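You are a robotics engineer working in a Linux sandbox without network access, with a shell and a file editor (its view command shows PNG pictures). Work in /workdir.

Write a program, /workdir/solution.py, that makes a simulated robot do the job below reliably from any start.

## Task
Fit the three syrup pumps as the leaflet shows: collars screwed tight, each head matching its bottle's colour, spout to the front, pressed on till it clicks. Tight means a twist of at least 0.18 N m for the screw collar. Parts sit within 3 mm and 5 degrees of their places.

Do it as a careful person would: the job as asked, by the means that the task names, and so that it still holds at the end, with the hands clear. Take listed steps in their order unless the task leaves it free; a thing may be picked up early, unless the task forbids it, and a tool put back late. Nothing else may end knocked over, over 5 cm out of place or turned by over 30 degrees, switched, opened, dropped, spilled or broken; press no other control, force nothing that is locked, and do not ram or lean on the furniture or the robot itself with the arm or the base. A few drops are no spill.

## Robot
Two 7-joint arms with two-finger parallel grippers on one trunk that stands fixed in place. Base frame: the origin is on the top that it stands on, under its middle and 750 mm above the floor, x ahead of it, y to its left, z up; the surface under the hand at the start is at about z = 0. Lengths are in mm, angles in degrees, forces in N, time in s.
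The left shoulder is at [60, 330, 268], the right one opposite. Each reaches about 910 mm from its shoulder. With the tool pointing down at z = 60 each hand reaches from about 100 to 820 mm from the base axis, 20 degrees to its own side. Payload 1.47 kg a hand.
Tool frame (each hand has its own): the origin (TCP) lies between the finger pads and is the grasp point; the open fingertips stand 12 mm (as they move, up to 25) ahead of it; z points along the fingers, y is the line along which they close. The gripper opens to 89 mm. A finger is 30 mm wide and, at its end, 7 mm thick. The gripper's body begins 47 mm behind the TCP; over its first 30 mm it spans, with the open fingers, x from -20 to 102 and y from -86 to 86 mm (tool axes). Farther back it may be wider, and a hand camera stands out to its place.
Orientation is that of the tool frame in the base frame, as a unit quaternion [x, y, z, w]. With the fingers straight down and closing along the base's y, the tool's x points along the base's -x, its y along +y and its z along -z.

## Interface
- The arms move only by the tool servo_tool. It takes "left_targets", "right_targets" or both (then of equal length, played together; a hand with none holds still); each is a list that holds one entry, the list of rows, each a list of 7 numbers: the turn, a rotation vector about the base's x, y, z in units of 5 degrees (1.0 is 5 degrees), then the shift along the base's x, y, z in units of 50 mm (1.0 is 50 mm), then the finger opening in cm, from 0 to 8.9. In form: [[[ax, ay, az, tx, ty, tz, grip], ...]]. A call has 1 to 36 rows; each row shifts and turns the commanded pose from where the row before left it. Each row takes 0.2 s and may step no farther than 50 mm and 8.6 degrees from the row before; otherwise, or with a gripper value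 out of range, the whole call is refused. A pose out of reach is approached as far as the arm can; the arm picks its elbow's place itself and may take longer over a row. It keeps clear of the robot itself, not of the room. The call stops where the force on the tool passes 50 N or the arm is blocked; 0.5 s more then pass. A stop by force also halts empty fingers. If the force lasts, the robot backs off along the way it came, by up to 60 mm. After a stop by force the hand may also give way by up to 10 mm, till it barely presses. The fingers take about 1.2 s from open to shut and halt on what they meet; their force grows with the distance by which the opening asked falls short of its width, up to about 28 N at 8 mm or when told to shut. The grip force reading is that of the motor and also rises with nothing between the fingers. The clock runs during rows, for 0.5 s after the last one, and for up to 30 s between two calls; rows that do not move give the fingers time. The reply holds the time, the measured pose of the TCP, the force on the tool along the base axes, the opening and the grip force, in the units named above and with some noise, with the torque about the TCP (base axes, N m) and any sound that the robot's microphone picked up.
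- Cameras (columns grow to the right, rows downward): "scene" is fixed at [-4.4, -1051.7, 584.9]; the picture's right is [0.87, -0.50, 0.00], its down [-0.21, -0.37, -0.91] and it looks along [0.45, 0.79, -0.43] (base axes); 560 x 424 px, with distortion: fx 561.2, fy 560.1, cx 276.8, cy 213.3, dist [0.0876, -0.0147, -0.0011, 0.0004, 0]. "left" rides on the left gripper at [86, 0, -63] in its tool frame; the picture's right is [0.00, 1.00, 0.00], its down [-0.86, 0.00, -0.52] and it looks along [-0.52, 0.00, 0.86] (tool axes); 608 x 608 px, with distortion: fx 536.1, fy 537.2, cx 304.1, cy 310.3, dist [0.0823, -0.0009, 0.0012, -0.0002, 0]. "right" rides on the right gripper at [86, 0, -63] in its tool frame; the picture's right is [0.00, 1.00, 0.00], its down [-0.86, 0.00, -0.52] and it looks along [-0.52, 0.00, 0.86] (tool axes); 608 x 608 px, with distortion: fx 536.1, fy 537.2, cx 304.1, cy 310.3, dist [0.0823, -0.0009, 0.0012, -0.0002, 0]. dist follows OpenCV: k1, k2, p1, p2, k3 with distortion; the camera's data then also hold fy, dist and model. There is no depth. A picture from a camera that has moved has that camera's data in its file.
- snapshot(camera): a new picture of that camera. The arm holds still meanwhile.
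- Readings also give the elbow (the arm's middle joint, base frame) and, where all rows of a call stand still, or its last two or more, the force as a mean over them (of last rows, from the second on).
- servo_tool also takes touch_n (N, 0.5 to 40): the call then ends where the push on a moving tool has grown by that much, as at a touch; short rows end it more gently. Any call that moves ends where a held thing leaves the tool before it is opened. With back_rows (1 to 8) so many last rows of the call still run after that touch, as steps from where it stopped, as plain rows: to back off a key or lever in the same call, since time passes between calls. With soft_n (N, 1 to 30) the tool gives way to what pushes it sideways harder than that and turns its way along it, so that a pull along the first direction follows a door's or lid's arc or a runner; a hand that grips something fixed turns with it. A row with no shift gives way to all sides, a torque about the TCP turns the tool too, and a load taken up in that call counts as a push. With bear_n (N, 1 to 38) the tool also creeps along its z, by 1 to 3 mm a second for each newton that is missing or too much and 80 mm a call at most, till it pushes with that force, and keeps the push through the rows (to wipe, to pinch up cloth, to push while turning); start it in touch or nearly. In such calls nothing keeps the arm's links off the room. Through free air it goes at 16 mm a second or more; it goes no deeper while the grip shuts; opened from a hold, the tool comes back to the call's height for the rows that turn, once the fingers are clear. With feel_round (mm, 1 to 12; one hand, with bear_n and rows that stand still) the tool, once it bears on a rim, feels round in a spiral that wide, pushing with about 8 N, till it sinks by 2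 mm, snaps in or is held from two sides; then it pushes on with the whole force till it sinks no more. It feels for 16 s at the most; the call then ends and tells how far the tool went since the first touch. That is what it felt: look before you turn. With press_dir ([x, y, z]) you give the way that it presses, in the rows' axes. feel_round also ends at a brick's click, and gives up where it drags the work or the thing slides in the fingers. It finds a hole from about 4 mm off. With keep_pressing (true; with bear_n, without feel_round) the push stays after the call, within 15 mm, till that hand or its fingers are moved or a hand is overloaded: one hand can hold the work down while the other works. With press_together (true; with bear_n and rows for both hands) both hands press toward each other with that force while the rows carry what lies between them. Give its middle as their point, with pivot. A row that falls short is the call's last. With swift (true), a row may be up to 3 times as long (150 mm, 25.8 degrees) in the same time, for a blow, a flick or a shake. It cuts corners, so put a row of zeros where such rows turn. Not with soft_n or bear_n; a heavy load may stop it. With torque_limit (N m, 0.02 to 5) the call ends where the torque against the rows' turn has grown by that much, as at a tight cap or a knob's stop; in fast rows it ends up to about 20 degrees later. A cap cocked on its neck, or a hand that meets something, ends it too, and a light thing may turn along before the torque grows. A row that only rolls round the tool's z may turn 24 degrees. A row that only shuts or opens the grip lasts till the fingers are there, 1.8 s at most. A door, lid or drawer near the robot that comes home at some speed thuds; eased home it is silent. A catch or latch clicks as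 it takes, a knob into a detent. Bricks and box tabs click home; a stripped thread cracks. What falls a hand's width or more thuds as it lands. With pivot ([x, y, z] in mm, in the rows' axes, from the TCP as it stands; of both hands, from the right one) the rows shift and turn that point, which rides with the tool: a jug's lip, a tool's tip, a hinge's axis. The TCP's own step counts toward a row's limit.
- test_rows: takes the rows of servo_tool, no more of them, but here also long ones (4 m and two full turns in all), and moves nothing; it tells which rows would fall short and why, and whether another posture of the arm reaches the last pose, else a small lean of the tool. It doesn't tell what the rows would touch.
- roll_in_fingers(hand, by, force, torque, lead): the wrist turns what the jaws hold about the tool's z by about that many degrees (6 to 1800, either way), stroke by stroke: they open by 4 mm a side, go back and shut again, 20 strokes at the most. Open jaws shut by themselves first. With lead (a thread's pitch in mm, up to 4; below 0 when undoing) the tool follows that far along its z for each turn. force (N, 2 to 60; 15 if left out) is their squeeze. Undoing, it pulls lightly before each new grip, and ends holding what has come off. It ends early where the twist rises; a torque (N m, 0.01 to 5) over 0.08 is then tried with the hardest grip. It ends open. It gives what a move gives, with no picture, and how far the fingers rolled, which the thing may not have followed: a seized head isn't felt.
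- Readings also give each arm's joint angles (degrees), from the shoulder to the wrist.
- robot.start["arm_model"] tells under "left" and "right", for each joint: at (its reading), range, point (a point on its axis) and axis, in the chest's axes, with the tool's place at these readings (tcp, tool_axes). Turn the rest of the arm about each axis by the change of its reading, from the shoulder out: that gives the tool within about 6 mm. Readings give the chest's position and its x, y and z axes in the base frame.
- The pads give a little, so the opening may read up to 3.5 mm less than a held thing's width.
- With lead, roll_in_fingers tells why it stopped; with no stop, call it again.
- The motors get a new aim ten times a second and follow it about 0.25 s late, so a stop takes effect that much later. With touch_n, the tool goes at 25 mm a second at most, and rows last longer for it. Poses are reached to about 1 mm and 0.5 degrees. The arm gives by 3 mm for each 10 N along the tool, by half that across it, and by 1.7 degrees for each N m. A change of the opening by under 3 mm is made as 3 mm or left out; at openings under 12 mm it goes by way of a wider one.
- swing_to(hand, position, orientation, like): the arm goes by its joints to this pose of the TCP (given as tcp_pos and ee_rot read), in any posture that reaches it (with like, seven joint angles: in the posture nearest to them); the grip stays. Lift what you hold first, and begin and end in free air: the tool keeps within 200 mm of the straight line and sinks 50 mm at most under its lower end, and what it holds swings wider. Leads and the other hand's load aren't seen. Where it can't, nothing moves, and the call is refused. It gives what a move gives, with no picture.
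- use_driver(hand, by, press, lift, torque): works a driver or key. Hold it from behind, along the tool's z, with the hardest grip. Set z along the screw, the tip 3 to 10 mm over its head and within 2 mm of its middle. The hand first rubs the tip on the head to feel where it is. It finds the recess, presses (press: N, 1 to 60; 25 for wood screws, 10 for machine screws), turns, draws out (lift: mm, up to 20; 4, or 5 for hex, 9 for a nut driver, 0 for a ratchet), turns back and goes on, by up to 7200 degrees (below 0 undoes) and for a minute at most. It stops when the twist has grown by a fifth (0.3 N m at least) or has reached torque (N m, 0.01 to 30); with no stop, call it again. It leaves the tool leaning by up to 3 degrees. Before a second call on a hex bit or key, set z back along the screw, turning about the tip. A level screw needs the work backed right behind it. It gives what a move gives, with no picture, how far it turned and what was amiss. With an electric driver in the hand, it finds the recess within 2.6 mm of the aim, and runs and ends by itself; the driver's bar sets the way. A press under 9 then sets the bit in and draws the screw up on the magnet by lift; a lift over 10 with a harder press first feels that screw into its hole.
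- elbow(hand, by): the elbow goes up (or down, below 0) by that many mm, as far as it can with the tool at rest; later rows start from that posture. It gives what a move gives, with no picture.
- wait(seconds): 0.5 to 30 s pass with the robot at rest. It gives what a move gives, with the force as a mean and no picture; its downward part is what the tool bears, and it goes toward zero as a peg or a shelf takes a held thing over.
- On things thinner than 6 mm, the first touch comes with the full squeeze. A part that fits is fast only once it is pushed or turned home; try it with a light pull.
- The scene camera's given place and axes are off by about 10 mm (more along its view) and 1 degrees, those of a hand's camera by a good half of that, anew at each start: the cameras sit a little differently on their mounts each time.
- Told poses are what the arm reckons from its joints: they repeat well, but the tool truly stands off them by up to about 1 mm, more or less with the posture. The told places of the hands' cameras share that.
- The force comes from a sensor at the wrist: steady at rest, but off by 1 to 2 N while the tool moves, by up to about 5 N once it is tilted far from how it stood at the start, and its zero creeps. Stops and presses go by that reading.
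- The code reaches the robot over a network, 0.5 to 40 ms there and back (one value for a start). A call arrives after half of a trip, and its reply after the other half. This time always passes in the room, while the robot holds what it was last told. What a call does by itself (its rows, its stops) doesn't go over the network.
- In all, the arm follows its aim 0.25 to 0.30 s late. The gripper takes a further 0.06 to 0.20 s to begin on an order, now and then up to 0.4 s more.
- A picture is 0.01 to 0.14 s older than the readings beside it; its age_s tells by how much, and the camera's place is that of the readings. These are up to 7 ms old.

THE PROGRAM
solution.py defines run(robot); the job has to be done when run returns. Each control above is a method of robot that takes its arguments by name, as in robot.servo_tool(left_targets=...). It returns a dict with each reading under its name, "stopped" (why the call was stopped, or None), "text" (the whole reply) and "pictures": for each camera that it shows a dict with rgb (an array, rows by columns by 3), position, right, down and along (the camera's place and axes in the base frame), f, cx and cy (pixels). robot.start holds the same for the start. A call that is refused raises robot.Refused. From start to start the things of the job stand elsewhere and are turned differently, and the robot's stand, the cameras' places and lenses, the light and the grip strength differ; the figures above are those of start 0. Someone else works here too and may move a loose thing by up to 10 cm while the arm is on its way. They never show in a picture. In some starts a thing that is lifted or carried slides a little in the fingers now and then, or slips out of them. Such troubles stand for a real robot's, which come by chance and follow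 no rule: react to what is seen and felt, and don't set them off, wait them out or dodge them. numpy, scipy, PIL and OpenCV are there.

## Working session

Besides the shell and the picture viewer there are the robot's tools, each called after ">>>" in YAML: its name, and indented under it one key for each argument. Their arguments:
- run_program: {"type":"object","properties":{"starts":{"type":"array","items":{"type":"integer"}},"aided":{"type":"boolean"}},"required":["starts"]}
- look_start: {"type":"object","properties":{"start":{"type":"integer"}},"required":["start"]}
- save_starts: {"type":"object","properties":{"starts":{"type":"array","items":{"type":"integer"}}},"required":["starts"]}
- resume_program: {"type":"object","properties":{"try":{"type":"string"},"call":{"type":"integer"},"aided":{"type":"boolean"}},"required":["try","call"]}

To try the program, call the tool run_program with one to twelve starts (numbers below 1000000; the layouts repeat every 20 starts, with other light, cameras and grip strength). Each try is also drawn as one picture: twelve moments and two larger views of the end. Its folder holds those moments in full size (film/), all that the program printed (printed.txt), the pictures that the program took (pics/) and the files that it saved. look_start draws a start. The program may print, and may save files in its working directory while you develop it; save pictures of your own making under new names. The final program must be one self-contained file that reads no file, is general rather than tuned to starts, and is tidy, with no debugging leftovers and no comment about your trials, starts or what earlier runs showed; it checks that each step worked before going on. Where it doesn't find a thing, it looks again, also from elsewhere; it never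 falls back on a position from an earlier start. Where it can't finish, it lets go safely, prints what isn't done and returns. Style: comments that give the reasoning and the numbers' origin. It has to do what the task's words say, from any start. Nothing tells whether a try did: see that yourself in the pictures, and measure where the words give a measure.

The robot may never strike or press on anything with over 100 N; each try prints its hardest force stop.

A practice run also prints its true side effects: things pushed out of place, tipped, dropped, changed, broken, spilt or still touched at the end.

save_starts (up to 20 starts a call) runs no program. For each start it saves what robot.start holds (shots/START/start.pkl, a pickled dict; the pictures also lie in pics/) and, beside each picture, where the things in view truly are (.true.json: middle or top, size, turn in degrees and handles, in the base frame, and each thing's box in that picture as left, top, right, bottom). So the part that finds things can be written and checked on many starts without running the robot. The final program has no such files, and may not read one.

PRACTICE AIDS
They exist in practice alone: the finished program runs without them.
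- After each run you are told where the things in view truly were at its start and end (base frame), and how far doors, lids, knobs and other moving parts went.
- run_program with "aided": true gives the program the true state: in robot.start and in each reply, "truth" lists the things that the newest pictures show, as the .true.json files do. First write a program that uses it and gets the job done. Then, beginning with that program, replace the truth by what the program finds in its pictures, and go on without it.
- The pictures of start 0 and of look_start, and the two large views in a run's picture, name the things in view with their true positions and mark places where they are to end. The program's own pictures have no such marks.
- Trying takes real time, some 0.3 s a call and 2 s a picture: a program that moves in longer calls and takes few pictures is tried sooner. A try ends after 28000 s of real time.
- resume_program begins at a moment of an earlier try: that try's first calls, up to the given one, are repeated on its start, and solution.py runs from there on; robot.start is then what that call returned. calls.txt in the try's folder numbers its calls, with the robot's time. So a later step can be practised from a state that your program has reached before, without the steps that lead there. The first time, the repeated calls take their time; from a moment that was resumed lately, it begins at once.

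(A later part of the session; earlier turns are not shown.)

>>> run_program:
  starts: [20,23,25,26,27,30,33,34,35,37,38,39]
  aided: true

```text
start 20: the program ran to its end; ended at 551 s after 396 calls; force stops 0; side effects: none; picture: runs/016_start20/film.png
truly, at the start (base frame, mm): syrup rack middle [373.0, -121.0, 76.0], turned -100.0 degrees; syrup pump middle [271.0, 80.0, 92.0], turned -90.0 degrees; syrup pump middle [341.0, 80.0, 92.0], turned -90.0 degrees; syrup pump middle [411.0, 81.0, 92.0], turned -90.0 degrees; screw collar middle [246.0, -70.0, 18.0], turned -90.0 degrees; pump head middle [333.0, -392.0, 21.0], turned -50.0 degrees; screw collar middle [247.0, -150.0, 18.0], turned -90.0 degrees; pump head middle [233.0, -364.0, 21.0], turned -125.0 degrees; screw collar middle [261.0, -277.0, 18.0], turned 38.0 degrees; pump head middle [423.0, -391.0, 21.0], turned -30.0 degrees; pump holder middle [341.0, 80.0, 36.0], turned -90.0 degrees; short blue board middle [322.0, -150.0, 4.0], turned -90.0 degrees; leaflet middle [585.0, -470.0, 133.0], turned -90.0 degrees
truly, at the end (base frame, mm): syrup rack middle [373.0, -121.0, 76.0], turned -100.0 degrees; syrup pump middle [357.0, -215.0, 105.0], turned -101.0 degrees; syrup pump middle [391.0, -28.0, 105.0], turned -85.0 degrees; syrup pump middle [373.0, -122.0, 105.0], turned -112.0 degrees; screw collar middle [373.0, -121.0, 149.0], turned -138.0 degrees; pump head middle [137.0, -110.0, 9.0], turned -27.0 degrees; screw collar middle [391.0, -28.0, 149.0], turned -101.0 degrees; pump head middle [123.0, -172.0, 9.0], turned -99.0 degrees; screw collar middle [255.0, -278.0, 18.0], turned 38.0 degrees; pump head middle [163.0, -411.0, 21.0], turned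 115.0 degrees; leaflet middle [585.0, -470.0, 133.0], turned -90.0 degrees; short blue board middle [322.0, -150.0, 4.0], turned -90.0 degrees
 471.9|  773]     pic 69 (call 331)
[ 471.9|  773]     locate[take] moved [ 0.63 -0.1   1.01] [ 0.61 -0.58 -0.18] support 0.7
[ 478.2|  781]     pic 70 (call 337)
[ 478.2|  781]     locate[check_hold] moved [ 0.12  0.01 -0.05] [ 0.23  0.02 -0.26] support 0.78
[ 478.2|  781] PICKED head 2 [ 433.16 -373.45   34.13] tilt 1.1 yaw -120.5 s 0.87 n 2 w 27.7 tool z [ 0.   -0.02 -1.  ] [ -8.8  -6.1   2.6 146.7  -1.1  39.1 135.2]
[ 487.7|  791]     pic 71 (call 342)
[ 487.7|  792]     locate[check_hold] moved [ 0.03  0.15 -0.06] [ 0.14 -0.03  0.19] support 0.74
[ 487.7|  792]     locate[track_rack] moved [0.11 0.67 0.11] [ 0.05  0.07 -0.4 ] support 0.56
[ 490.5|  796]     pic 72 (call 345)
[ 490.5|  796]     locate[check_hold] moved [-0.1   0.01  0.1 ] [ 0.12 -0.   -0.02] support 0.78
[ 490.5|  796]     locate[track_rack] moved [-0.16  0.06  0.04] [ 0.04 -0.03 -0.03] support 0.59
[ 496.6|  807] lined up 2 off [ 0.08  0.26 15.04] [-0.1  -0.02 -0.17] tool z [ 0. -0. -1.]
[ 498.0|  809] DROP head 2 phase 2 [ 354.8 -214.6  269. ]
[ 499.7|  811]   call 353 servo_tool heard thud stopped None [355.0, -214.7, 261.1] [-0.1, 0.0, 0.3] w 33.3  
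[ 507.5|  817]     pic 73 (call 360)
[ 510.3|  820]     pic 74 (call 363)
[ 512.7|  822]     pic 75 (call 366)
[ 516.5|  825]     pic 76 (call 369)
[ 520.6|  829]     pic 77 (call 372)
[ 524.7|  832]     pic 78 (call 375)
[ 528.8|  836]     pic 79 (call 378)
[ 532.9|  839]     pic 80 (call 381)
[ 536.9|  843]     pic 81 (call 384)
[ 540.0|  845]     pic 82 (call 387)
[ 544.2|  848]     pic 83 (call 390)
[ 547.0|  851]     pic 84 (call 393)
[ 551.3|  854]     pic 85 (call 396)
[ 551.3|  854] TRUE syrup pump [357.0, -215.0, 105.0] [30.0, 30.0, 160.0] -101.0 0 [25.0, 185.0]
[ 551.3|  854] TRUE syrup pump [391.0, -28.0, 105.0] [30.0, 30.0, 160.0] -85.0 0 [25.0, 185.0]
[ 551.3|  854] TRUE syrup pump [373.0, -122.0, 105.0] [30.0, 30.0, 160.0] -112.0 0 [25.0, 185.0]
[ 551.3|  854] TRUE screw collar [373.0, -121.0, 149.0] [39.0, 39.0, 20.0] -138.0 0 [139.0, 158.0]
[ 551.3|  854] TRUE pump head [137.0, -110.0, 9.0] [28.0, 66.0, 26.0] -27.0 80 [-13.0, 31.0]
[ 551.3|  854] TRUE screw collar [391.0, -28.0, 149.0] [39.0, 39.0, 20.0] -101.0 0 [139.0, 158.0]
[ 551.3|  854] TRUE pump head [123.0, -172.0, 9.0] [28.0, 66.0, 26.0] -99.0 80 [-13.0, 31.0]
[ 551.3|  854] TRUE screw collar [255.0, -278.0, 18.0] [39.0, 39.0, 20.0] 38.0 0 [8.0, 28.0]
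[ 551.3|  854] TRUE pump head [163.0, -411.0, 21.0] [28.0, 66.0, 26.0] 115.0 180 [8.0, 34.0]
[ 551.3|  854] END

start 23: the program ran to its end; ended at 520 s after 378 calls; force stops 0; side effects: none; picture: runs/016_start23/film.png
truly, at the start (base frame, mm): syrup rack middle [376.0, -50.0, 76.0], turned -91.0 degrees; syrup pump middle [265.0, 182.0, 92.0], turned -91.0 degrees; syrup pump middle [335.0, 181.0, 92.0], turned -91.0 degrees; syrup pump middle [405.0, 180.0, 92.0], turned -91.0 degrees; screw collar middle [237.0, 33.0, 18.0], turned -91.0 degrees; pump head middle [307.0, -280.0, 21.0], turned -71.0 degrees; screw collar middle [236.0, -47.0, 18.0], turned -91.0 degrees; pump head middle [218.0, -261.0, 21.0], turned -126.0 degrees; screw collar middle [236.0, -110.0, 18.0], turned -112.0 degrees; pump head middle [407.0, -291.0, 21.0], turned -31.0 degrees; pump holder middle [335.0, 181.0, 36.0], turned -91.0 degrees; short blue board middle [311.0, -48.0, 4.0], turned -91.0 degrees; leaflet middle [585.0, -370.0, 133.0], turned -90.0 degrees
truly, at the end (base frame, mm): syrup rack middle [376.0, -50.0, 76.0], turned -91.0 degrees; syrup pump middle [374.0, -144.0, 105.0], turned -94.0 degrees; syrup pump middle [378.0, 46.0, 105.0], turned -94.0 degrees; syrup pump middle [376.0, -49.0, 105.0], turned -92.0 degrees; screw collar middle [213.0, 108.0, 18.0], turned 132.0 degrees; pump head middle [314.0, -275.0, 21.0], turned -84.0 degrees; screw collar middle [231.0, -58.0, 18.0], turned -90.0 degrees; pump head middle [262.0, -25.0, 17.0], turned 146.0 degrees; screw collar middle [377.0, 45.0, 149.0], turned -17.0 degrees; pump head middle [362.0, -206.0, 33.0], turned -76.0 degrees; leaflet middle [585.0, -370.0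, 133.0], turned -90.0 degrees
34.4|  701]     locate[check_hold] moved [-0.01  0.11  0.04] [ 0.03  0.01 -0.  ] support 0.73
[ 434.4|  701] PICKED head 1 [ 233.12 -272.4    34.1 ] tilt 0.4 yaw 143.4 s 0.80 n 3 w 27.5 tool z [-0.22  0.35 -0.91] [  -6.3  -37.8    0.9  171.6   21.8   63.5 -141.9]
[ 439.2|  706] DROP head 1 phase 1 [ 335.4 -126.5  280.3]
[ 441.4|  708]   call 316 servo_tool heard thud stopped None [384.0, -51.3, 280.2] [-0.4, 0.4, 0.7] w 33.3  
[ 457.8|  721]     pic 66 (call 323)
[ 457.8|  721]     locate[take] moved [ 0.23  0.25 -0.08] [ 0.06 -0.33  1.4 ] support 0.83
[ 461.6|  725]     pic 67 (call 326)
[ 461.6|  725]     locate[take] moved [-0.19 -0.38 -0.62] [ 0.22 -0.19  0.4 ] support 0.79
[ 467.7|  733]     pic 68 (call 332)
[ 467.7|  733]     locate[check_hold] moved [ 0.05 -0.13 -0.06] [ 0.06 -0.02 -0.11] support 0.79
[ 467.7|  733] PICKED head 2 [ 417.24 -274.94   33.54] tilt 0.6 yaw -120.1 s 0.80 n 4 w 27.5 tool z [ 0.   -0.01 -1.  ] [  6.2  -8.4   3.  149.2  -0.5  39.3 109.9]
[ 469.8|  736] DROP head 2 phase 0 [ 417.3 -274.7  192.6]
[ 472.0|  737]   call 335 servo_tool heard thud stopped None [417.1, -275.2, 252.4] [-0.6, -0.1, -0.1] w 33.3  
[ 479.3|  743]     pic 69 (call 342)
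[ 482.0|  746]     pic 70 (call 345)
[ 485.9|  749]     pic 71 (call 348)
[ 489.8|  753]     pic 72 (call 351)
[ 493.9|  756]     pic 73 (call 354)
[ 497.9|  759]     pic 74 (call 357)
[ 502.0|  763]     pic 75 (call 360)
[ 506.1|  767]     pic 76 (call 363)
[ 508.5|  769]     pic 77 (call 366)
[ 511.6|  772]     pic 78 (call 369)
[ 514.2|  774]     pic 79 (call 372)
[ 516.9|  777]     pic 80 (call 375)
[ 519.7|  779]     pic 81 (call 378)
[ 519.7|  779] TRUE syrup pump [374.0, -144.0, 105.0] [30.0, 30.0, 160.0] -94.0 0 [25.0, 185.0]
[ 519.7|  779] TRUE syrup pump [378.0, 46.0, 105.0] [30.0, 30.0, 160.0] -94.0 0 [25.0, 185.0]
[ 519.7|  779] TRUE syrup pump [376.0, -49.0, 105.0] [30.0, 30.0, 160.0] -92.0 0 [25.0, 185.0]
[ 519.7|  779] TRUE screw collar [213.0, 108.0, 18.0] [39.0, 39.0, 20.0] 132.0 180 [8.0, 28.0]
[ 519.7|  779] TRUE pump head [314.0, -275.0, 21.0] [28.0, 66.0, 26.0] -84.0 0 [8.0, 34.0]
[ 519.7|  779] TRUE screw collar [231.0, -58.0, 18.0] [39.0, 39.0, 20.0] -90.0 0 [8.0, 28.0]
[ 519.7|  779] TRUE pump head [262.0, -25.0, 17.0] [28.0, 66.0, 26.0] 146.0 80 [-5.0, 39.0]
[ 519.7|  779] TRUE screw collar [377.0, 45.0, 149.0] [39.0, 39.0, 20.0] -17.0 0 [139.0, 158.0]
[ 519.7|  779] TRUE pump head [362.0, -206.0, 33.0] [28.0, 66.0, 26.0] -76.0 80 [-1.0, 67.0]
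[ 519.7|  779] END

start 25: the program ran to its end; ended at 513 s after 364 calls; force stops 0; side effects: none; picture: runs/016_start25/film.png
truly, at the start (base frame, mm): syrup rack middle [365.0, -95.0, 76.0], turned -88.0 degrees; syrup pump middle [244.0, 132.0, 92.0], turned -88.0 degrees; syrup pump middle [314.0, 134.0, 92.0], turned -88.0 degrees; syrup pump middle [384.0, 135.0, 92.0], turned -88.0 degrees; screw collar middle [223.0, -19.0, 18.0], turned -88.0 degrees; pump head middle [324.0, -325.0, 21.0], turned 171.0 degrees; screw collar middle [225.0, -99.0, 18.0], turned -88.0 degrees; pump head middle [253.0, -356.0, 21.0], turned 2.0 degrees; screw collar middle [227.0, -179.0, 18.0], turned -88.0 degrees; pump head middle [425.0, -325.0, 21.0], turned 162.0 degrees; short blue board middle [300.0, -97.0, 4.0], turned -88.0 degrees; pump holder middle [314.0, 134.0, 36.0], turned -88.0 degrees; leaflet middle [574.0, -441.0, 133.0], turned -89.0 degrees
truly, at the end (base frame, mm): syrup rack middle [365.0, -95.0, 76.0], turned -89.0 degrees; syrup pump middle [362.0, -1.0, 105.0], turned -87.0 degrees; syrup pump middle [364.0, -95.0, 105.0], turned -87.0 degrees; syrup pump middle [622.0, 135.0, 11.0], turned 57.0 degrees; pump head middle [385.0, -369.0, 17.0], turned 141.0 degrees; screw collar middle [225.0, -96.0, 18.0], turned -84.0 degrees; pump head middle [256.0, -237.0, 21.0], turned 3.0 degrees; pump head middle [321.0, -348.0, 21.0], turned 60.0 degrees; leaflet middle [574.0, -441.0, 133.0], turned -89.0 degrees
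422.1|  682]     locate[take] moved [-0.08  0.04  0.05] [-0.27  0.19 -0.25] support 0.74
[ 428.4|  688]     pic 62 (call 297)
[ 428.4|  688]     locate[check_hold] moved [ 0.23  0.24 -0.1 ] [ 0.01  0.19 -0.11] support 0.75
[ 428.4|  688] PICKED head 1 [ 252.98 -337.22   33.97] tilt 0.4 yaw -88.6 s 0.74 n 3 w 27.6 tool z [-0.14 -0.39 -0.91] [ 20.7 -33.7  -1.2 169.1 -21.8  62.2 141.8]
[ 429.9|  690] DROP head 1 phase 0 [ 255.3 -329.8  110.7]
[ 432.1|  691]   call 300 servo_tool heard thud stopped None [255.7, -330.0, 170.8] [0.5, 0.4, -0.6] w 33.2  
[ 446.7|  702]     pic 63 (call 309)
[ 446.7|  702]     locate[take] moved [ 0.97  0.51 -0.15] [0.1  0.44 0.02] support 0.78
[ 450.5|  706]     pic 64 (call 312)
[ 450.5|  706]     locate[take] moved [0.06 0.04 0.11] [0.33 0.17 0.05] support 0.67
[ 456.7|  715]     pic 65 (call 318)
[ 456.7|  715]     locate[check_hold] moved [-0.32 -1.19 -0.83] [-0.18 -0.08  0.36] support 0.73
[ 456.7|  715] PICKED head 2 [ 419.31 -342.5    33.87] tilt 0.7 yaw 73.1 s 0.83 n 2 w 27.6 tool z [-0.01 -0.01 -1.  ] [ -4.   -8.5   2.3 149.   -0.4  40.1 125.3]
[ 458.5|  717] DROP head 2 phase 0 [ 418.7 -342.4  136.9]
[ 468.8|  726]     pic 66 (call 328)
[ 471.5|  729]     pic 67 (call 331)
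[ 475.5|  732]     pic 68 (call 334)
[ 479.4|  735]     pic 69 (call 337)
[ 483.4|  739]     pic 70 (call 340)
[ 487.5|  742]     pic 71 (call 343)
[ 491.6|  746]     pic 72 (call 346)
[ 495.8|  750]     pic 73 (call 349)
[ 499.8|  753]     pic 74 (call 352)
[ 503.0|  756]     pic 75 (call 355)
[ 507.2|  759]     pic 76 (call 358)
[ 509.9|  762]     pic 77 (call 361)
[ 512.8|  765]     pic 78 (call 364)
[ 512.8|  765] TRUE syrup pump [362.0, -1.0, 105.0] [30.0, 30.0, 160.0] -87.0 0 [25.0, 185.0]
[ 512.8|  765] TRUE syrup pump [364.0, -95.0, 105.0] [30.0, 30.0, 160.0] -87.0 0 [25.0, 185.0]
[ 512.8|  765] TRUE syrup pump [622.0, 135.0, 11.0] [30.0, 30.0, 160.0] 57.0 84 [-14.0, 36.0]
[ 512.8|  765] TRUE screw collar [-113.0, 353.0, 19.0] [39.0, 39.0, 20.0] 128.0 87 [-9.0, 47.0]
[ 512.8|  765] TRUE pump head [385.0, -369.0, 17.0] [28.0, 66.0, 26.0] 141.0 80 [-5.0, 39.0]
[ 512.8|  765] TRUE screw collar [225.0, -96.0, 18.0] [39.0, 39.0, 20.0] -84.0 0 [8.0, 28.0]
[ 512.8|  765] TRUE pump head [256.0, -237.0, 21.0] [28.0, 66.0, 26.0] 3.0 180 [8.0, 34.0]
[ 512.8|  765] TRUE screw collar [688.0, -1333.0, 20.0] [39.0, 39.0, 20.0] 115.0 90 [-7.0, 46.0]
[ 512.8|  765] TRUE pump head [321.0, -348.0, 21.0] [28.0, 66.0, 26.0] 60.0 180 [8.0, 34.0]
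[ 512.8|  765] END

start 26: the program ran to its end; ended at 522 s after 374 calls; force stops 0; side effects: none; picture: runs/016_start26/film.png
truly, at the start (base frame, mm): syrup rack middle [378.0, -7.0, 76.0], turned -90.0 degrees; syrup pump middle [261.0, 222.0, 92.0], turned -90.0 degrees; syrup pump middle [331.0, 222.0, 92.0], turned -90.0 degrees; syrup pump middle [401.0, 223.0, 92.0], turned -90.0 degrees; screw collar middle [237.0, 72.0, 18.0], turned -90.0 degrees; pump head middle [337.0, -229.0, 21.0], turned 31.0 degrees; screw collar middle [220.0, -32.0, 18.0], turned -136.0 degrees; pump head middle [225.0, -223.0, 21.0], turned -125.0 degrees; screw collar middle [230.0, -155.0, 18.0], turned -15.0 degrees; pump head middle [415.0, -248.0, 21.0], turned -30.0 degrees; pump holder middle [331.0, 222.0, 36.0], turned -90.0 degrees; short blue board middle [313.0, -8.0, 4.0], turned -90.0 degrees; leaflet middle [585.0, -320.0, 133.0], turned -90.0 degrees
truly, at the end (base frame, mm): syrup rack middle [378.0, -7.0, 76.0], turned -90.0 degrees; syrup pump middle [378.0, -103.0, 105.0], turned -89.0 degrees; syrup pump middle [378.0, -7.0, 105.0], turned -99.0 degrees; syrup pump middle [376.0, 87.0, 105.0], turned -101.0 degrees; screw collar middle [236.0, 68.0, 18.0], turned -90.0 degrees; pump head middle [388.0, -227.0, 17.0], turned 6.0 degrees; screw collar middle [219.0, -42.0, 18.0], turned -131.0 degrees; pump head middle [286.0, -92.0, 17.0], turned 11.0 degrees; screw collar middle [254.0, -147.0, 18.0], turned -11.0 degrees; pump head middle [418.0, -256.0, 21.0], turned -27.0 degrees; leaflet middle [585.0, -320.0, 133.0], turned -90.0 degrees
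tool z [-0.21  0.05 -0.98] [  22.2  -35.1   -1.9  168.8    7.3   56.7 -149.8]
[ 436.6|  706]     pic 64 (call 311)
[ 436.6|  706]     locate[check_hold] moved [-0.03  0.03  0.03] [-0.    0.04  0.12] support 0.76
[ 436.6|  706]     locate[track_rack] moved [-0.23  0.8   0.93] [ 0.26 -0.3  -0.83] support 0.66
[ 439.4|  710]     pic 65 (call 314)
[ 439.4|  710]     locate[check_hold] moved [ 0.06 -0.04 -0.08] [ 0.02 -0.03 -0.07] support 0.72
[ 439.4|  710]     locate[track_rack] moved [-0.07  0.07  0.07] [0.17 0.13 0.1 ] support 0.59
[ 443.4|  717] lined up 1 off [ 0.33 -0.05 16.08] [ 0.19 -0.29 -0.27] tool z [-0.19 -0.07 -0.98]
[ 444.6|  719] DROP head 1 phase 2 [381.2  -6.  238.1]
[ 446.4|  722]   call 320 servo_tool heard thud stopped None [380.2, -6.2, 230.4] [0.1, 0.4, 0.2] w 33.3  
[ 465.3|  737]     pic 66 (call 329)
[ 465.3|  738]     locate[take] moved [ 5.15  5.43 -0.09] [ 0.09 -0.35  3.35] support 0.77
[ 468.5|  741]   call 331 servo_tool heard None stopped stopped in row 3 (right hand): the force on the tool changed [426.8, -237.2, 59.3] [-0.1, 0.3, 1.4] w 46.3  
[ 468.5|  741] trouble the right hand was held up at [ 427. -237.   59.]
[ 477.2|  748]     pic 67 (call 338)
[ 479.7|  751]     pic 68 (call 341)
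[ 483.7|  754]     pic 69 (call 344)
[ 487.6|  758]     pic 70 (call 347)
[ 491.7|  761]     pic 71 (call 350)
[ 495.8|  765]     pic 72 (call 353)
[ 499.9|  768]     pic 73 (call 356)
[ 504.0|  772]     pic 74 (call 359)
[ 508.0|  776]     pic 75 (call 362)
[ 511.1|  780]     pic 76 (call 365)
[ 514.5|  783]     pic 77 (call 368)
[ 518.0|  786]     pic 78 (call 371)
[ 522.4|  790]     pic 79 (call 374)
[ 522.4|  790] TRUE syrup pump [378.0, -103.0, 105.0] [30.0, 30.0, 160.0] -89.0 0 [25.0, 185.0]
[ 522.4|  790] TRUE syrup pump [378.0, -7.0, 105.0] [30.0, 30.0, 160.0] -99.0 0 [25.0, 185.0]
[ 522.4|  790] TRUE syrup pump [376.0, 87.0, 105.0] [30.0, 30.0, 160.0] -101.0 0 [25.0, 185.0]
[ 522.4|  790] TRUE screw collar [236.0, 68.0, 18.0] [39.0, 39.0, 20.0] -90.0 0 [8.0, 28.0]
[ 522.4|  790] TRUE pump head [388.0, -227.0, 17.0] [28.0, 66.0, 26.0] 6.0 80 [-5.0, 39.0]
[ 522.4|  790] TRUE screw collar [219.0, -42.0, 18.0] [39.0, 39.0, 20.0] -131.0 0 [8.0, 28.0]
[ 522.4|  790] TRUE pump head [286.0, -92.0, 17.0] [28.0, 66.0, 26.0] 11.0 80 [-5.0, 39.0]
[ 522.4|  790] TRUE screw collar [254.0, -147.0, 18.0] [39.0, 39.0, 20.0] -11.0 0 [8.0, 28.0]
[ 522.4|  790] TRUE pump head [418.0, -256.0, 21.0] [28.0, 66.0, 26.0] -27.0 0 [8.0, 34.0]
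[ 522.4|  790] END

start 27: the program ran to its end; ended at 550 s after 396 calls; force stops 0; side effects: none; picture: runs/016_start27/film.png
truly, at the start (base frame, mm): syrup rack middle [386.0, -132.0, 76.0], turned 81.0 degrees; syrup pump middle [265.0, 130.0, 92.0], turned -90.0 degrees; syrup pump middle [335.0, 130.0, 92.0], turned -90.0 degrees; syrup pump middle [405.0, 130.0, 92.0], turned -90.0 degrees; screw collar middle [240.0, -20.0, 18.0], turned -90.0 degrees; pump head middle [337.0, -332.0, 21.0], turned 159.0 degrees; screw collar middle [227.0, -118.0, 18.0], turned -139.0 degrees; pump head middle [226.0, -314.0, 21.0], turned -125.0 degrees; screw collar middle [248.0, -217.0, 18.0], turned -49.0 degrees; pump head middle [416.0, -341.0, 21.0], turned -30.0 degrees; pump holder middle [335.0, 130.0, 36.0], turned -90.0 degrees; short blue board middle [315.0, -100.0, 4.0], turned -90.0 degrees
truly, at the end (base frame, mm): syrup rack middle [386.0, -132.0, 76.0], turned 81.0 degrees; syrup pump middle [401.0, -38.0, 105.0], turned -84.0 degrees; syrup pump middle [335.0, 130.0, 92.0], turned -91.0 degrees; syrup pump middle [371.0, -226.0, 105.0], turned -100.0 degrees; screw collar middle [371.0, -226.0, 149.0], turned -122.0 degrees; pump head middle [369.0, -353.0, 17.0], turned 41.0 degrees; screw collar middle [214.0, -108.0, 18.0], turned -135.0 degrees; pump head middle [615.0, -182.0, 9.0], turned -76.0 degrees; screw collar middle [299.0, -152.0, 28.0], turned -45.0 degrees; pump head middle [460.0, -206.0, 13.0], turned -94.0 degrees; leaflet middle [585.0, -420.0, 133.0], turned -90.0 degrees; short blue board middle [315.0, -100.0, 4.0], turned -90.0 degrees
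83
[ 478.3|  730]     pic 67 (call 334)
[ 478.3|  731]     locate[take] moved [-0.35 -0.07 -0.28] [ 0.16 -0.07  0.53] support 0.78
[ 484.4|  737]     pic 68 (call 340)
[ 484.4|  738]     locate[check_hold] moved [ 0.1   0.35 -0.08] [ 0.05 -0.11  0.34] support 0.76
[ 484.4|  738] PICKED head 2 [ 424.71 -324.62   33.77] tilt 0.6 yaw -118.9 s 0.80 n 3 w 27.6 tool z [ 0.02  0.2  -0.98] [ -5.8  -7.9   1.2 149.1  18.4  39.7  80.2]
[ 490.1|  744]     pic 69 (call 345)
[ 490.1|  744]     locate[check_hold] moved [-1.07  0.02 -0.11] [-0.06 -4.32  3.46] support 0.8
[ 490.1|  745]     locate[track_rack] moved [-0.16 -0.06  0.08] [0.1  0.38 0.33] support 0.81
[ 492.9|  748]     pic 70 (call 348)
[ 492.9|  748]     locate[check_hold] moved [-0.18  0.05  0.1 ] [-0.11 -0.02  0.13] support 0.8
[ 492.9|  749]     locate[track_rack] moved [ 0.04 -0.15 -0.05] [ 0.06  0.   -0.05] support 0.77
[ 495.6|  753] lined up 2 off [ 0.05 -0.06 16.13] [ 0.14 -0.23 -0.04] tool z [-0.14 -0.02 -0.99]
[ 497.1|  755] DROP head 2 phase 2 [404.  -37.6 283.5]
[ 498.9|  757]   call 353 servo_tool heard thud stopped None [403.8, -37.5, 276.2] [-0.6, -0.2, -0.3] w 33.3  
[ 506.8|  763]     pic 71 (call 360)
[ 509.3|  766]     pic 72 (call 363)
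[ 513.2|  769]     pic 73 (call 366)
[ 517.0|  773]     pic 74 (call 369)
[ 521.1|  777]     pic 75 (call 372)
[ 525.1|  780]     pic 76 (call 375)
[ 529.2|  783]     pic 77 (call 378)
[ 533.4|  787]     pic 78 (call 381)
[ 535.8|  790]     pic 79 (call 384)
[ 538.9|  793]     pic 80 (call 387)
[ 543.0|  796]     pic 81 (call 390)
[ 545.8|  798]     pic 82 (call 393)
[ 550.1|  802]     pic 83 (call 396)
[ 550.1|  802] TRUE syrup pump [401.0, -38.0, 105.0] [30.0, 30.0, 160.0] -84.0 0 [25.0, 185.0]
[ 550.1|  802] TRUE syrup pump [335.0, 130.0, 92.0] [30.0, 30.0, 160.0] -91.0 0 [12.0, 172.0]
[ 550.1|  802] TRUE syrup pump [371.0, -226.0, 105.0] [30.0, 30.0, 160.0] -100.0 0 [25.0, 185.0]
[ 550.1|  802] TRUE screw collar [371.0, -226.0, 149.0] [39.0, 39.0, 20.0] -122.0 0 [139.0, 158.0]
[ 550.1|  802] TRUE pump head [369.0, -353.0, 17.0] [28.0, 66.0, 26.0] 41.0 80 [-5.0, 39.0]
[ 550.1|  802] TRUE screw collar [214.0, -108.0, 18.0] [39.0, 39.0, 20.0] -135.0 0 [8.0, 28.0]
[ 550.1|  802] TRUE pump head [615.0, -182.0, 9.0] [28.0, 66.0, 26.0] -76.0 80 [-13.0, 31.0]
[ 550.1|  802] TRUE screw collar [299.0, -152.0, 28.0] [39.0, 39.0, 20.0] -45.0 90 [6.0, 49.0]
[ 550.1|  802] TRUE pump head [460.0, -206.0, 13.0] [28.0, 66.0, 26.0] -94.0 0 [0.0, 26.0]
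[ 550.1|  802] END

start 30: the program ran to its end; ended at 528 s after 373 calls; force stops 0; side effects: pump collar1 on the floor; picture: runs/016_start30/film.png
truly, at the start (base frame, mm): syrup rack middle [361.0, -102.0, 76.0], turned -92.0 degrees; syrup pump middle [252.0, 131.0, 92.0], turned -92.0 degrees; syrup pump middle [322.0, 129.0, 92.0], turned -92.0 degrees; syrup pump middle [392.0, 127.0, 92.0], turned -92.0 degrees; screw collar middle [223.0, -18.0, 18.0], turned -92.0 degrees; pump head middle [289.0, -331.0, 21.0], turned -72.0 degrees; screw collar middle [221.0, -98.0, 18.0], turned -92.0 degrees; pump head middle [200.0, -311.0, 21.0], turned -127.0 degrees; screw collar middle [218.0, -178.0, 18.0], turned -92.0 degrees; pump head middle [389.0, -344.0, 21.0], turned -32.0 degrees; pump holder middle [322.0, 129.0, 36.0], turned -92.0 degrees; short blue board middle [296.0, -100.0, 4.0], turned -92.0 degrees; leaflet middle [582.0, -431.0, 133.0], turned -90.0 degrees
truly, at the end (base frame, mm): syrup rack middle [361.0, -102.0, 76.0], turned -92.0 degrees; syrup pump middle [360.0, -102.0, 105.0], turned -93.0 degrees; syrup pump middle [357.0, -196.0, 105.0], turned -92.0 degrees; syrup pump middle [362.0, -7.0, 105.0], turned -93.0 degrees; screw collar middle [260.0, -10.0, 18.0], turned 87.0 degrees; pump head middle [282.0, -308.0, 17.0], turned -124.0 degrees; pump head middle [289.0, -213.0, 17.0], turned -126.0 degrees; screw collar middle [183.0, -188.0, 18.0], turned -106.0 degrees; pump head middle [468.0, -366.0, 9.0], turned -17.0 degrees; leaflet middle [582.0, -431.0, 133.0], turned -90.0 degrees
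[take] moved [-0.6  -0.17 -0.15] [ 0.17 -0.35  1.  ] support 0.83
[ 405.2|  670]     pic 59 (call 279)
[ 405.2|  670]     locate[take] moved [-0.19 -0.1  -0.01] [ 0.21 -0.27  0.31] support 0.82
[ 411.4|  677]     pic 60 (call 285)
[ 411.4|  677]     locate[check_hold] moved [ 0.44 -0.4  -0.32] [-0.07 -0.11  0.03] support 0.77
[ 411.4|  677] PICKED head 0 [ 307.55 -325.52   33.65] tilt 0.7 yaw -160.8 s 0.74 n 3 w 27.6 tool z [-0.01 -0.01 -1.  ] [  0.8 -34.5   0.7 169.8  -0.2  45.  142.5]
[ 413.1|  679] DROP head 0 phase 0 [ 307.2 -325.6  135. ]
[ 432.1|  692]     pic 61 (call 297)
[ 432.1|  692]     locate[take] moved [ 0.57 -0.1  -0.39] [0.13 0.66 0.69] support 0.89
[ 435.8|  695]     pic 62 (call 300)
[ 435.8|  696]     locate[take] moved [-0.68 -0.14  0.57] [-0.04 -0.17  0.23] support 0.71
[ 442.0|  703]     pic 63 (call 306)
[ 442.0|  703]     locate[check_hold] moved [ 0.85  0.3  -0.46] [ 0.04 -0.22 -0.79] support 0.82
[ 442.0|  703] PICKED head 1 [ 215.25 -323.25   34.14] tilt 0.5 yaw 143.4 s 0.79 n 3 w 27.6 tool z [-0.33  0.24 -0.92] [-13.6 -34.3   1.8 168.5  11.1  68.1  17.9]
[ 446.3|  707] DROP head 1 phase 1 [ 272.6 -249.5  279.9]
[ 448.7|  709]   call 311 servo_tool heard thud stopped None [322.3, -174.1, 280.5] [-0.3, -0.5, -0.4] w 33.3  
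[ 462.3|  719]     pic 64 (call 318)
[ 462.3|  719]     locate[take] moved [-0.2  -0.07 -0.17] [ 0.1  -0.37  1.19] support 0.82
[ 466.1|  722]     pic 65 (call 321)
[ 466.1|  723]     locate[take] moved [-0.24 -0.1  -0.17] [-0.05 -0.49  0.24] support 0.76
[ 472.3|  730]     pic 66 (call 327)
[ 472.3|  730]     locate[check_hold] moved [ 0.45 -0.19 -0.42] [-0.14 -0.06 -0.01] support 0.78
[ 472.3|  730] PICKED head 2 [ 399.12 -328.13   33.95] tilt 0.9 yaw -120.9 s 0.85 n 4 w 27.6 tool z [-0.01 -0.01 -1.  ] [ -2.  -12.4   2.8 152.9  -0.2  40.1 102. ]
[ 476.4|  734] DROP head 2 phase 1 [ 372.8 -246.9  279.5]
[ 478.8|  736]   call 332 servo_tool heard thud, thud stopped None [345.3, -161.3, 279.2] [-0.1, -0.6, -0.4] w 33.3  
[ 485.3|  741]     pic 67 (call 337)
[ 488.0|  744]     pic 68 (call 340)
[ 491.9|  747]     pic 69 (call 343)
[ 495.8|  750]     pic 70 (call 346)
[ 499.9|  754]     pic 71 (call 349)
[ 503.9|  757]     pic 72 (call 352)
[ 508.0|  761]     pic 73 (call 355)
[ 512.3|  764]     pic 74 (call 358)
[ 514.7|  767]     pic 75 (call 361)
[ 517.8|  769]     pic 76 (call 364)
[ 520.6|  772]     pic 77 (call 367)
[ 524.8|  776]     pic 78 (call 370)
[ 527.8|  779]     pic 79 (call 373)
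[ 527.8|  779] END

start 33: the program ran to its end; ended at 540 s after 366 calls; force stops 0; side effects: none; picture: runs/016_start33/film.png
truly, at the start (base frame, mm): syrup rack middle [359.0, -103.0, 76.0], turned -90.0 degrees; syrup pump middle [244.0, 127.0, 92.0], turned -90.0 degrees; syrup pump middle [314.0, 127.0, 92.0], turned -90.0 degrees; syrup pump middle [384.0, 127.0, 92.0], turned -90.0 degrees; screw collar middle [219.0, -23.0, 18.0], turned -90.0 degrees; pump head middle [306.0, -342.0, 21.0], turned -147.0 degrees; screw collar middle [219.0, -103.0, 18.0], turned -90.0 degrees; pump head middle [205.0, -374.0, 21.0], turned 9.0 degrees; screw collar middle [219.0, -183.0, 18.0], turned -90.0 degrees; pump head middle [395.0, -345.0, 21.0], turned -30.0 degrees; leaflet middle [587.0, -397.0, 133.0], turned -91.0 degrees; pump holder middle [314.0, 127.0, 36.0], turned -90.0 degrees; short blue board middle [294.0, -103.0, 4.0], turned -90.0 degrees
truly, at the end (base frame, mm): syrup rack middle [359.0, -103.0, 76.0], turned -90.0 degrees; syrup pump middle [359.0, -8.0, 105.0], turned -90.0 degrees; syrup pump middle [358.0, -103.0, 105.0], turned -90.0 degrees; syrup pump middle [359.0, -199.0, 105.0], turned -89.0 degrees; screw collar middle [260.0, 19.0, 18.0], turned 133.0 degrees; pump head middle [245.0, -307.0, 21.0], turned -143.0 degrees; screw collar middle [282.0, -50.0, 18.0], turned -85.0 degrees; screw collar middle [291.0, -180.0, 18.0], turned -86.0 degrees; pump head middle [362.0, -302.0, 17.0], turned -118.0 degrees; leaflet middle [587.0, -397.0, 133.0], turned -91.0 degrees; short blue board middle [294.0, -103.0, 4.0], turned -90.0 degrees
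299)
[ 450.4|  700]     locate[check_hold] moved [-0.71  0.46  0.19] [ 0.05 -1.48  2.89] support 0.81
[ 450.4|  700] PICKED head 1 [ 201.66 -354.53   34.01] tilt 0.9 yaw -78.3 s 0.79 n 3 w 27.6 tool z [-0.33  0.53 -0.78] [-36.4 -19.1   1.5 161.7  15.3  74.6  14. ]
[ 455.1|  704] DROP head 1 phase 1 [ 258.9 -270.6  279.8]
[ 457.2|  705]   call 304 servo_tool heard thud stopped None [301.9, -191.0, 279.8] [-1.3, -0.3, -1.8] w 33.3  
[ 471.2|  716]     pic 63 (call 311)
[ 471.2|  716]     locate[take] moved [-0.56 -0.21 -0.03] [ 0.18 -0.34  1.3 ] support 0.78
[ 475.1|  719]     pic 64 (call 314)
[ 475.1|  719]     locate[take] moved [-0.3  -0.11 -0.41] [ 0.13 -0.36  0.17] support 0.78
[ 481.4|  726]     pic 65 (call 320)
[ 481.4|  727]     locate[check_hold] moved [ 0.14  0.06 -0.19] [0.03 0.01 0.04] support 0.79
[ 481.4|  727] PICKED head 2 [ 404.63 -327.61   33.31] tilt 0.8 yaw -119.2 s 0.87 n 3 w 27.6 tool z [ 0.   -0.01 -1.  ] [ -1.6 -11.8   2.4 152.6  -0.3  39.2 100.4]
[ 485.2|  730] DROP head 2 phase 1 [ 402.9 -324.1  280.8]
[ 487.6|  733]   call 325 servo_tool heard thud stopped None [373.0, -239.3, 280.2] [-0.4, 0.0, -0.3] w 33.3  
[ 494.0|  737]     pic 66 (call 330)
[ 496.8|  740]     pic 67 (call 333)
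[ 500.8|  743]     pic 68 (call 336)
[ 504.7|  746]     pic 69 (call 339)
[ 509.0|  750]     pic 70 (call 342)
[ 513.1|  753]     pic 71 (call 345)
[ 517.3|  757]     pic 72 (call 348)
[ 521.5|  760]     pic 73 (call 351)
[ 525.6|  764]     pic 74 (call 354)
[ 528.8|  767]     pic 75 (call 357)
[ 533.0|  770]     pic 76 (call 360)
[ 535.7|  773]     pic 77 (call 363)
[ 540.1|  777]     pic 78 (call 366)
[ 540.1|  777] TRUE syrup pump [359.0, -8.0, 105.0] [30.0, 30.0, 160.0] -90.0 0 [25.0, 185.0]
[ 540.1|  777] TRUE syrup pump [358.0, -103.0, 105.0] [30.0, 30.0, 160.0] -90.0 0 [25.0, 185.0]
[ 540.1|  777] TRUE syrup pump [359.0, -199.0, 105.0] [30.0, 30.0, 160.0] -89.0 0 [25.0, 185.0]
[ 540.1|  777] TRUE screw collar [260.0, 19.0, 18.0] [39.0, 39.0, 20.0] 133.0 180 [8.0, 28.0]
[ 540.1|  777] TRUE pump head [245.0, -307.0, 21.0] [28.0, 66.0, 26.0] -143.0 0 [8.0, 34.0]
[ 540.1|  777] TRUE screw collar [282.0, -50.0, 18.0] [39.0, 39.0, 20.0] -85.0 0 [8.0, 28.0]
[ 540.1|  777] TRUE pump head [86.0, -172.0, 13.0] [28.0, 66.0, 26.0] 172.0 180 [0.0, 26.0]
[ 540.1|  777] TRUE screw collar [291.0, -180.0, 18.0] [39.0, 39.0, 20.0] -86.0 0 [8.0, 28.0]
[ 540.1|  777] TRUE pump head [362.0, -302.0, 17.0] [28.0, 66.0, 26.0] -118.0 80 [-5.0, 39.0]
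[ 540.1|  777] END

start 34: the program ran to its end; ended at 536 s after 377 calls; force stops 0; side effects: none; picture: runs/016_start34/film.png
truly, at the start (base frame, mm): syrup rack middle [370.0, -121.0, 76.0], turned 99.0 degrees; syrup pump middle [265.0, 130.0, 92.0], turned -90.0 degrees; syrup pump middle [335.0, 130.0, 92.0], turned -90.0 degrees; syrup pump middle [405.0, 130.0, 92.0], turned -90.0 degrees; screw collar middle [240.0, -20.0, 18.0], turned -90.0 degrees; pump head middle [329.0, -340.0, 21.0], turned 119.0 degrees; screw collar middle [248.0, -148.0, 18.0], turned 157.0 degrees; pump head middle [226.0, -314.0, 21.0], turned -125.0 degrees; screw collar middle [228.0, -227.0, 18.0], turned 140.0 degrees; pump head middle [416.0, -341.0, 21.0], turned -30.0 degrees; pump holder middle [335.0, 130.0, 36.0], turned -90.0 degrees; short blue board middle [315.0, -100.0, 4.0], turned -90.0 degrees; leaflet middle [582.0, -421.0, 133.0], turned -89.0 degrees
truly, at the end (base frame, mm): syrup rack middle [370.0, -121.0, 76.0], turned 99.0 degrees; syrup pump middle [354.0, -27.0, 105.0], turned -96.0 degrees; syrup pump middle [385.0, -215.0, 105.0], turned -96.0 degrees; syrup pump middle [369.0, -121.0, 105.0], turned -96.0 degrees; screw collar middle [262.0, 55.0, 18.0], turned -91.0 degrees; pump head middle [244.0, -377.0, 17.0], turned -115.0 degrees; screw collar middle [289.0, -93.0, 18.0], turned 144.0 degrees; pump head middle [416.0, -150.0, 103.0], turned -7.0 degrees; screw collar middle [228.0, -227.0, 18.0], turned 140.0 degrees; leaflet middle [582.0, -421.0, 133.0], turned -89.0 degrees; short blue board middle [315.0, -100.0, 4.0], turned -90.0 degrees
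ort 0.79
[ 472.9|  722]     pic 65 (call 321)
[ 472.9|  722]     locate[check_hold] moved [ 0.24  0.56 -0.12] [0.06 0.03 0.39] support 0.79
[ 472.9|  722] PICKED head 2 [ 425.52 -324.58   33.55] tilt 0.5 yaw -119.1 s 0.75 n 2 w 27.6 tool z [ 0.03  0.2  -0.98] [ -6.2  -8.    1.6 149.2  18.4  39.5  80. ]
[ 478.8|  730]     pic 66 (call 326)
[ 478.8|  730]     locate[check_hold] moved [-0.15  0.02  0.11] [-0.03 -0.39 -0.14] support 0.87
[ 478.8|  730]     locate[track_rack] moved [ 0.26  0.55 -0.49] [ 0.08  0.22 -0.06] support 0.74
[ 481.7|  734]     pic 67 (call 329)
[ 481.7|  734]     locate[check_hold] moved [ 0.01  0.01 -0.01] [-0.01  0.03 -0.03] support 0.86
[ 481.7|  734]     locate[track_rack] moved [-0.09  0.12  0.01] [0.11 0.04 0.02] support 0.71
[ 484.6|  740] lined up 2 off [-0.17 -0.13 16.06] [-0.21 -0.01 -0.1 ] tool z [-0.17 -0.11 -0.98]
[ 485.9|  742] DROP head 2 phase 2 [356.7 -25.1 261.9]
[ 487.7|  744]   call 334 servo_tool heard thud, thud, thud stopped None [356.5, -25.1, 254.2] [0.0, 0.2, -0.6] w 33.2  
[ 488.9|  746]   call 335 servo_tool heard thud stopped None [356.5, -25.1, 254.2] [0.0, 0.4, -0.6] w 53.2  
[ 494.4|  750]     pic 68 (call 341)
[ 497.1|  753]     pic 69 (call 344)
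[ 499.5|  756]     pic 70 (call 347)
[ 503.4|  759]     pic 71 (call 350)
[ 507.5|  763]     pic 72 (call 353)
[ 511.6|  767]     pic 73 (call 356)
[ 515.7|  771]     pic 74 (call 359)
[ 519.9|  774]     pic 75 (call 362)
[ 524.0|  777]     pic 76 (call 365)
[ 527.1|  780]     pic 77 (call 368)
[ 529.8|  783]     pic 78 (call 371)
[ 532.6|  786]     pic 79 (call 374)
[ 535.5|  788]     pic 80 (call 377)
[ 535.5|  788] TRUE syrup pump [354.0, -27.0, 105.0] [30.0, 30.0, 160.0] -96.0 0 [25.0, 185.0]
[ 535.5|  788] TRUE syrup pump [385.0, -215.0, 105.0] [30.0, 30.0, 160.0] -96.0 0 [25.0, 185.0]
[ 535.5|  788] TRUE syrup pump [369.0, -121.0, 105.0] [30.0, 30.0, 160.0] -96.0 0 [25.0, 185.0]
[ 535.5|  788] TRUE screw collar [262.0, 55.0, 18.0] [39.0, 39.0, 20.0] -91.0 0 [8.0, 28.0]
[ 535.5|  788] TRUE pump head [244.0, -377.0, 17.0] [28.0, 66.0, 26.0] -115.0 80 [-5.0, 39.0]
[ 535.5|  788] TRUE screw collar [289.0, -93.0, 18.0] [39.0, 39.0, 20.0] 144.0 0 [8.0, 28.0]
[ 535.5|  788] TRUE pump head [416.0, -150.0, 103.0] [28.0, 66.0, 26.0] -7.0 127 [67.0, 139.0]
[ 535.5|  788] TRUE screw collar [228.0, -227.0, 18.0] [39.0, 39.0, 20.0] 140.0 0 [8.0, 28.0]
[ 535.5|  788] TRUE pump head [479.0, 165.0, -678.0] [28.0, 66.0, 26.0] -155.0 180 [-691.0, -665.0]
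[ 535.5|  788] END

start 35: the program ran to its end; ended at 579 s after 412 calls; force stops 0; side effects: none; picture: runs/016_start35/film.png
truly, at the start (base frame, mm): syrup rack middle [438.0, -6.0, 74.0], turned -41.0 degrees; syrup pump middle [247.0, 183.0, 92.0], turned -91.0 degrees; syrup pump middle [317.0, 181.0, 92.0], turned -91.0 degrees; syrup pump middle [387.0, 180.0, 92.0], turned -91.0 degrees; screw collar middle [219.0, 34.0, 18.0], turned -91.0 degrees; pump head middle [289.0, -290.0, 21.0], turned -4.0 degrees; screw collar middle [217.0, -46.0, 18.0], turned -91.0 degrees; pump head middle [222.0, -283.0, 21.0], turned -143.0 degrees; screw collar middle [221.0, -190.0, 18.0], turned 18.0 degrees; pump head middle [401.0, -315.0, 21.0], turned 15.0 degrees; pump holder middle [317.0, 181.0, 36.0], turned -91.0 degrees; short blue board middle [292.0, -48.0, 4.0], turned -91.0 degrees
truly, at the end (base frame, mm): syrup rack middle [438.0, -6.0, 74.0], turned -41.0 degrees; syrup pump middle [511.0, -68.0, 101.0], turned -92.0 degrees; syrup pump middle [318.0, 181.0, 92.0], turned -117.0 degrees; syrup pump middle [439.0, -6.0, 103.0], turned -88.0 degrees; screw collar middle [440.0, -6.0, 147.0], turned -102.0 degrees; pump head middle [317.0, -102.0, 21.0], turned -83.0 degrees; screw collar middle [216.0, -48.0, 28.0], turned -28.0 degrees; pump head middle [462.0, -105.0, 13.0], turned -138.0 degrees; screw collar middle [512.0, -68.0, 145.0], turned 118.0 degrees; pump head middle [265.0, -346.0, 14.0], turned 96.0 degrees; leaflet middle [576.0, -388.0, 133.0], turned -92.0 degrees
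hold] moved [ 0.3  -0.08 -0.7 ] [ 0.03 -1.07 -0.24] support 0.73
[ 488.3|  753]     locate[track_rack] moved [-0.16  0.02  0.27] [-0.08 -0.05 -0.06] support 0.49
[ 494.7|  767] lined up 1 off [ 0.19  0.16 15.81] [-0.18  0.05 -0.15] tool z [-0.17 -0.37 -0.91]
[ 495.9|  770] DROP head 1 phase 2 [444.6  -1.1 238.1]
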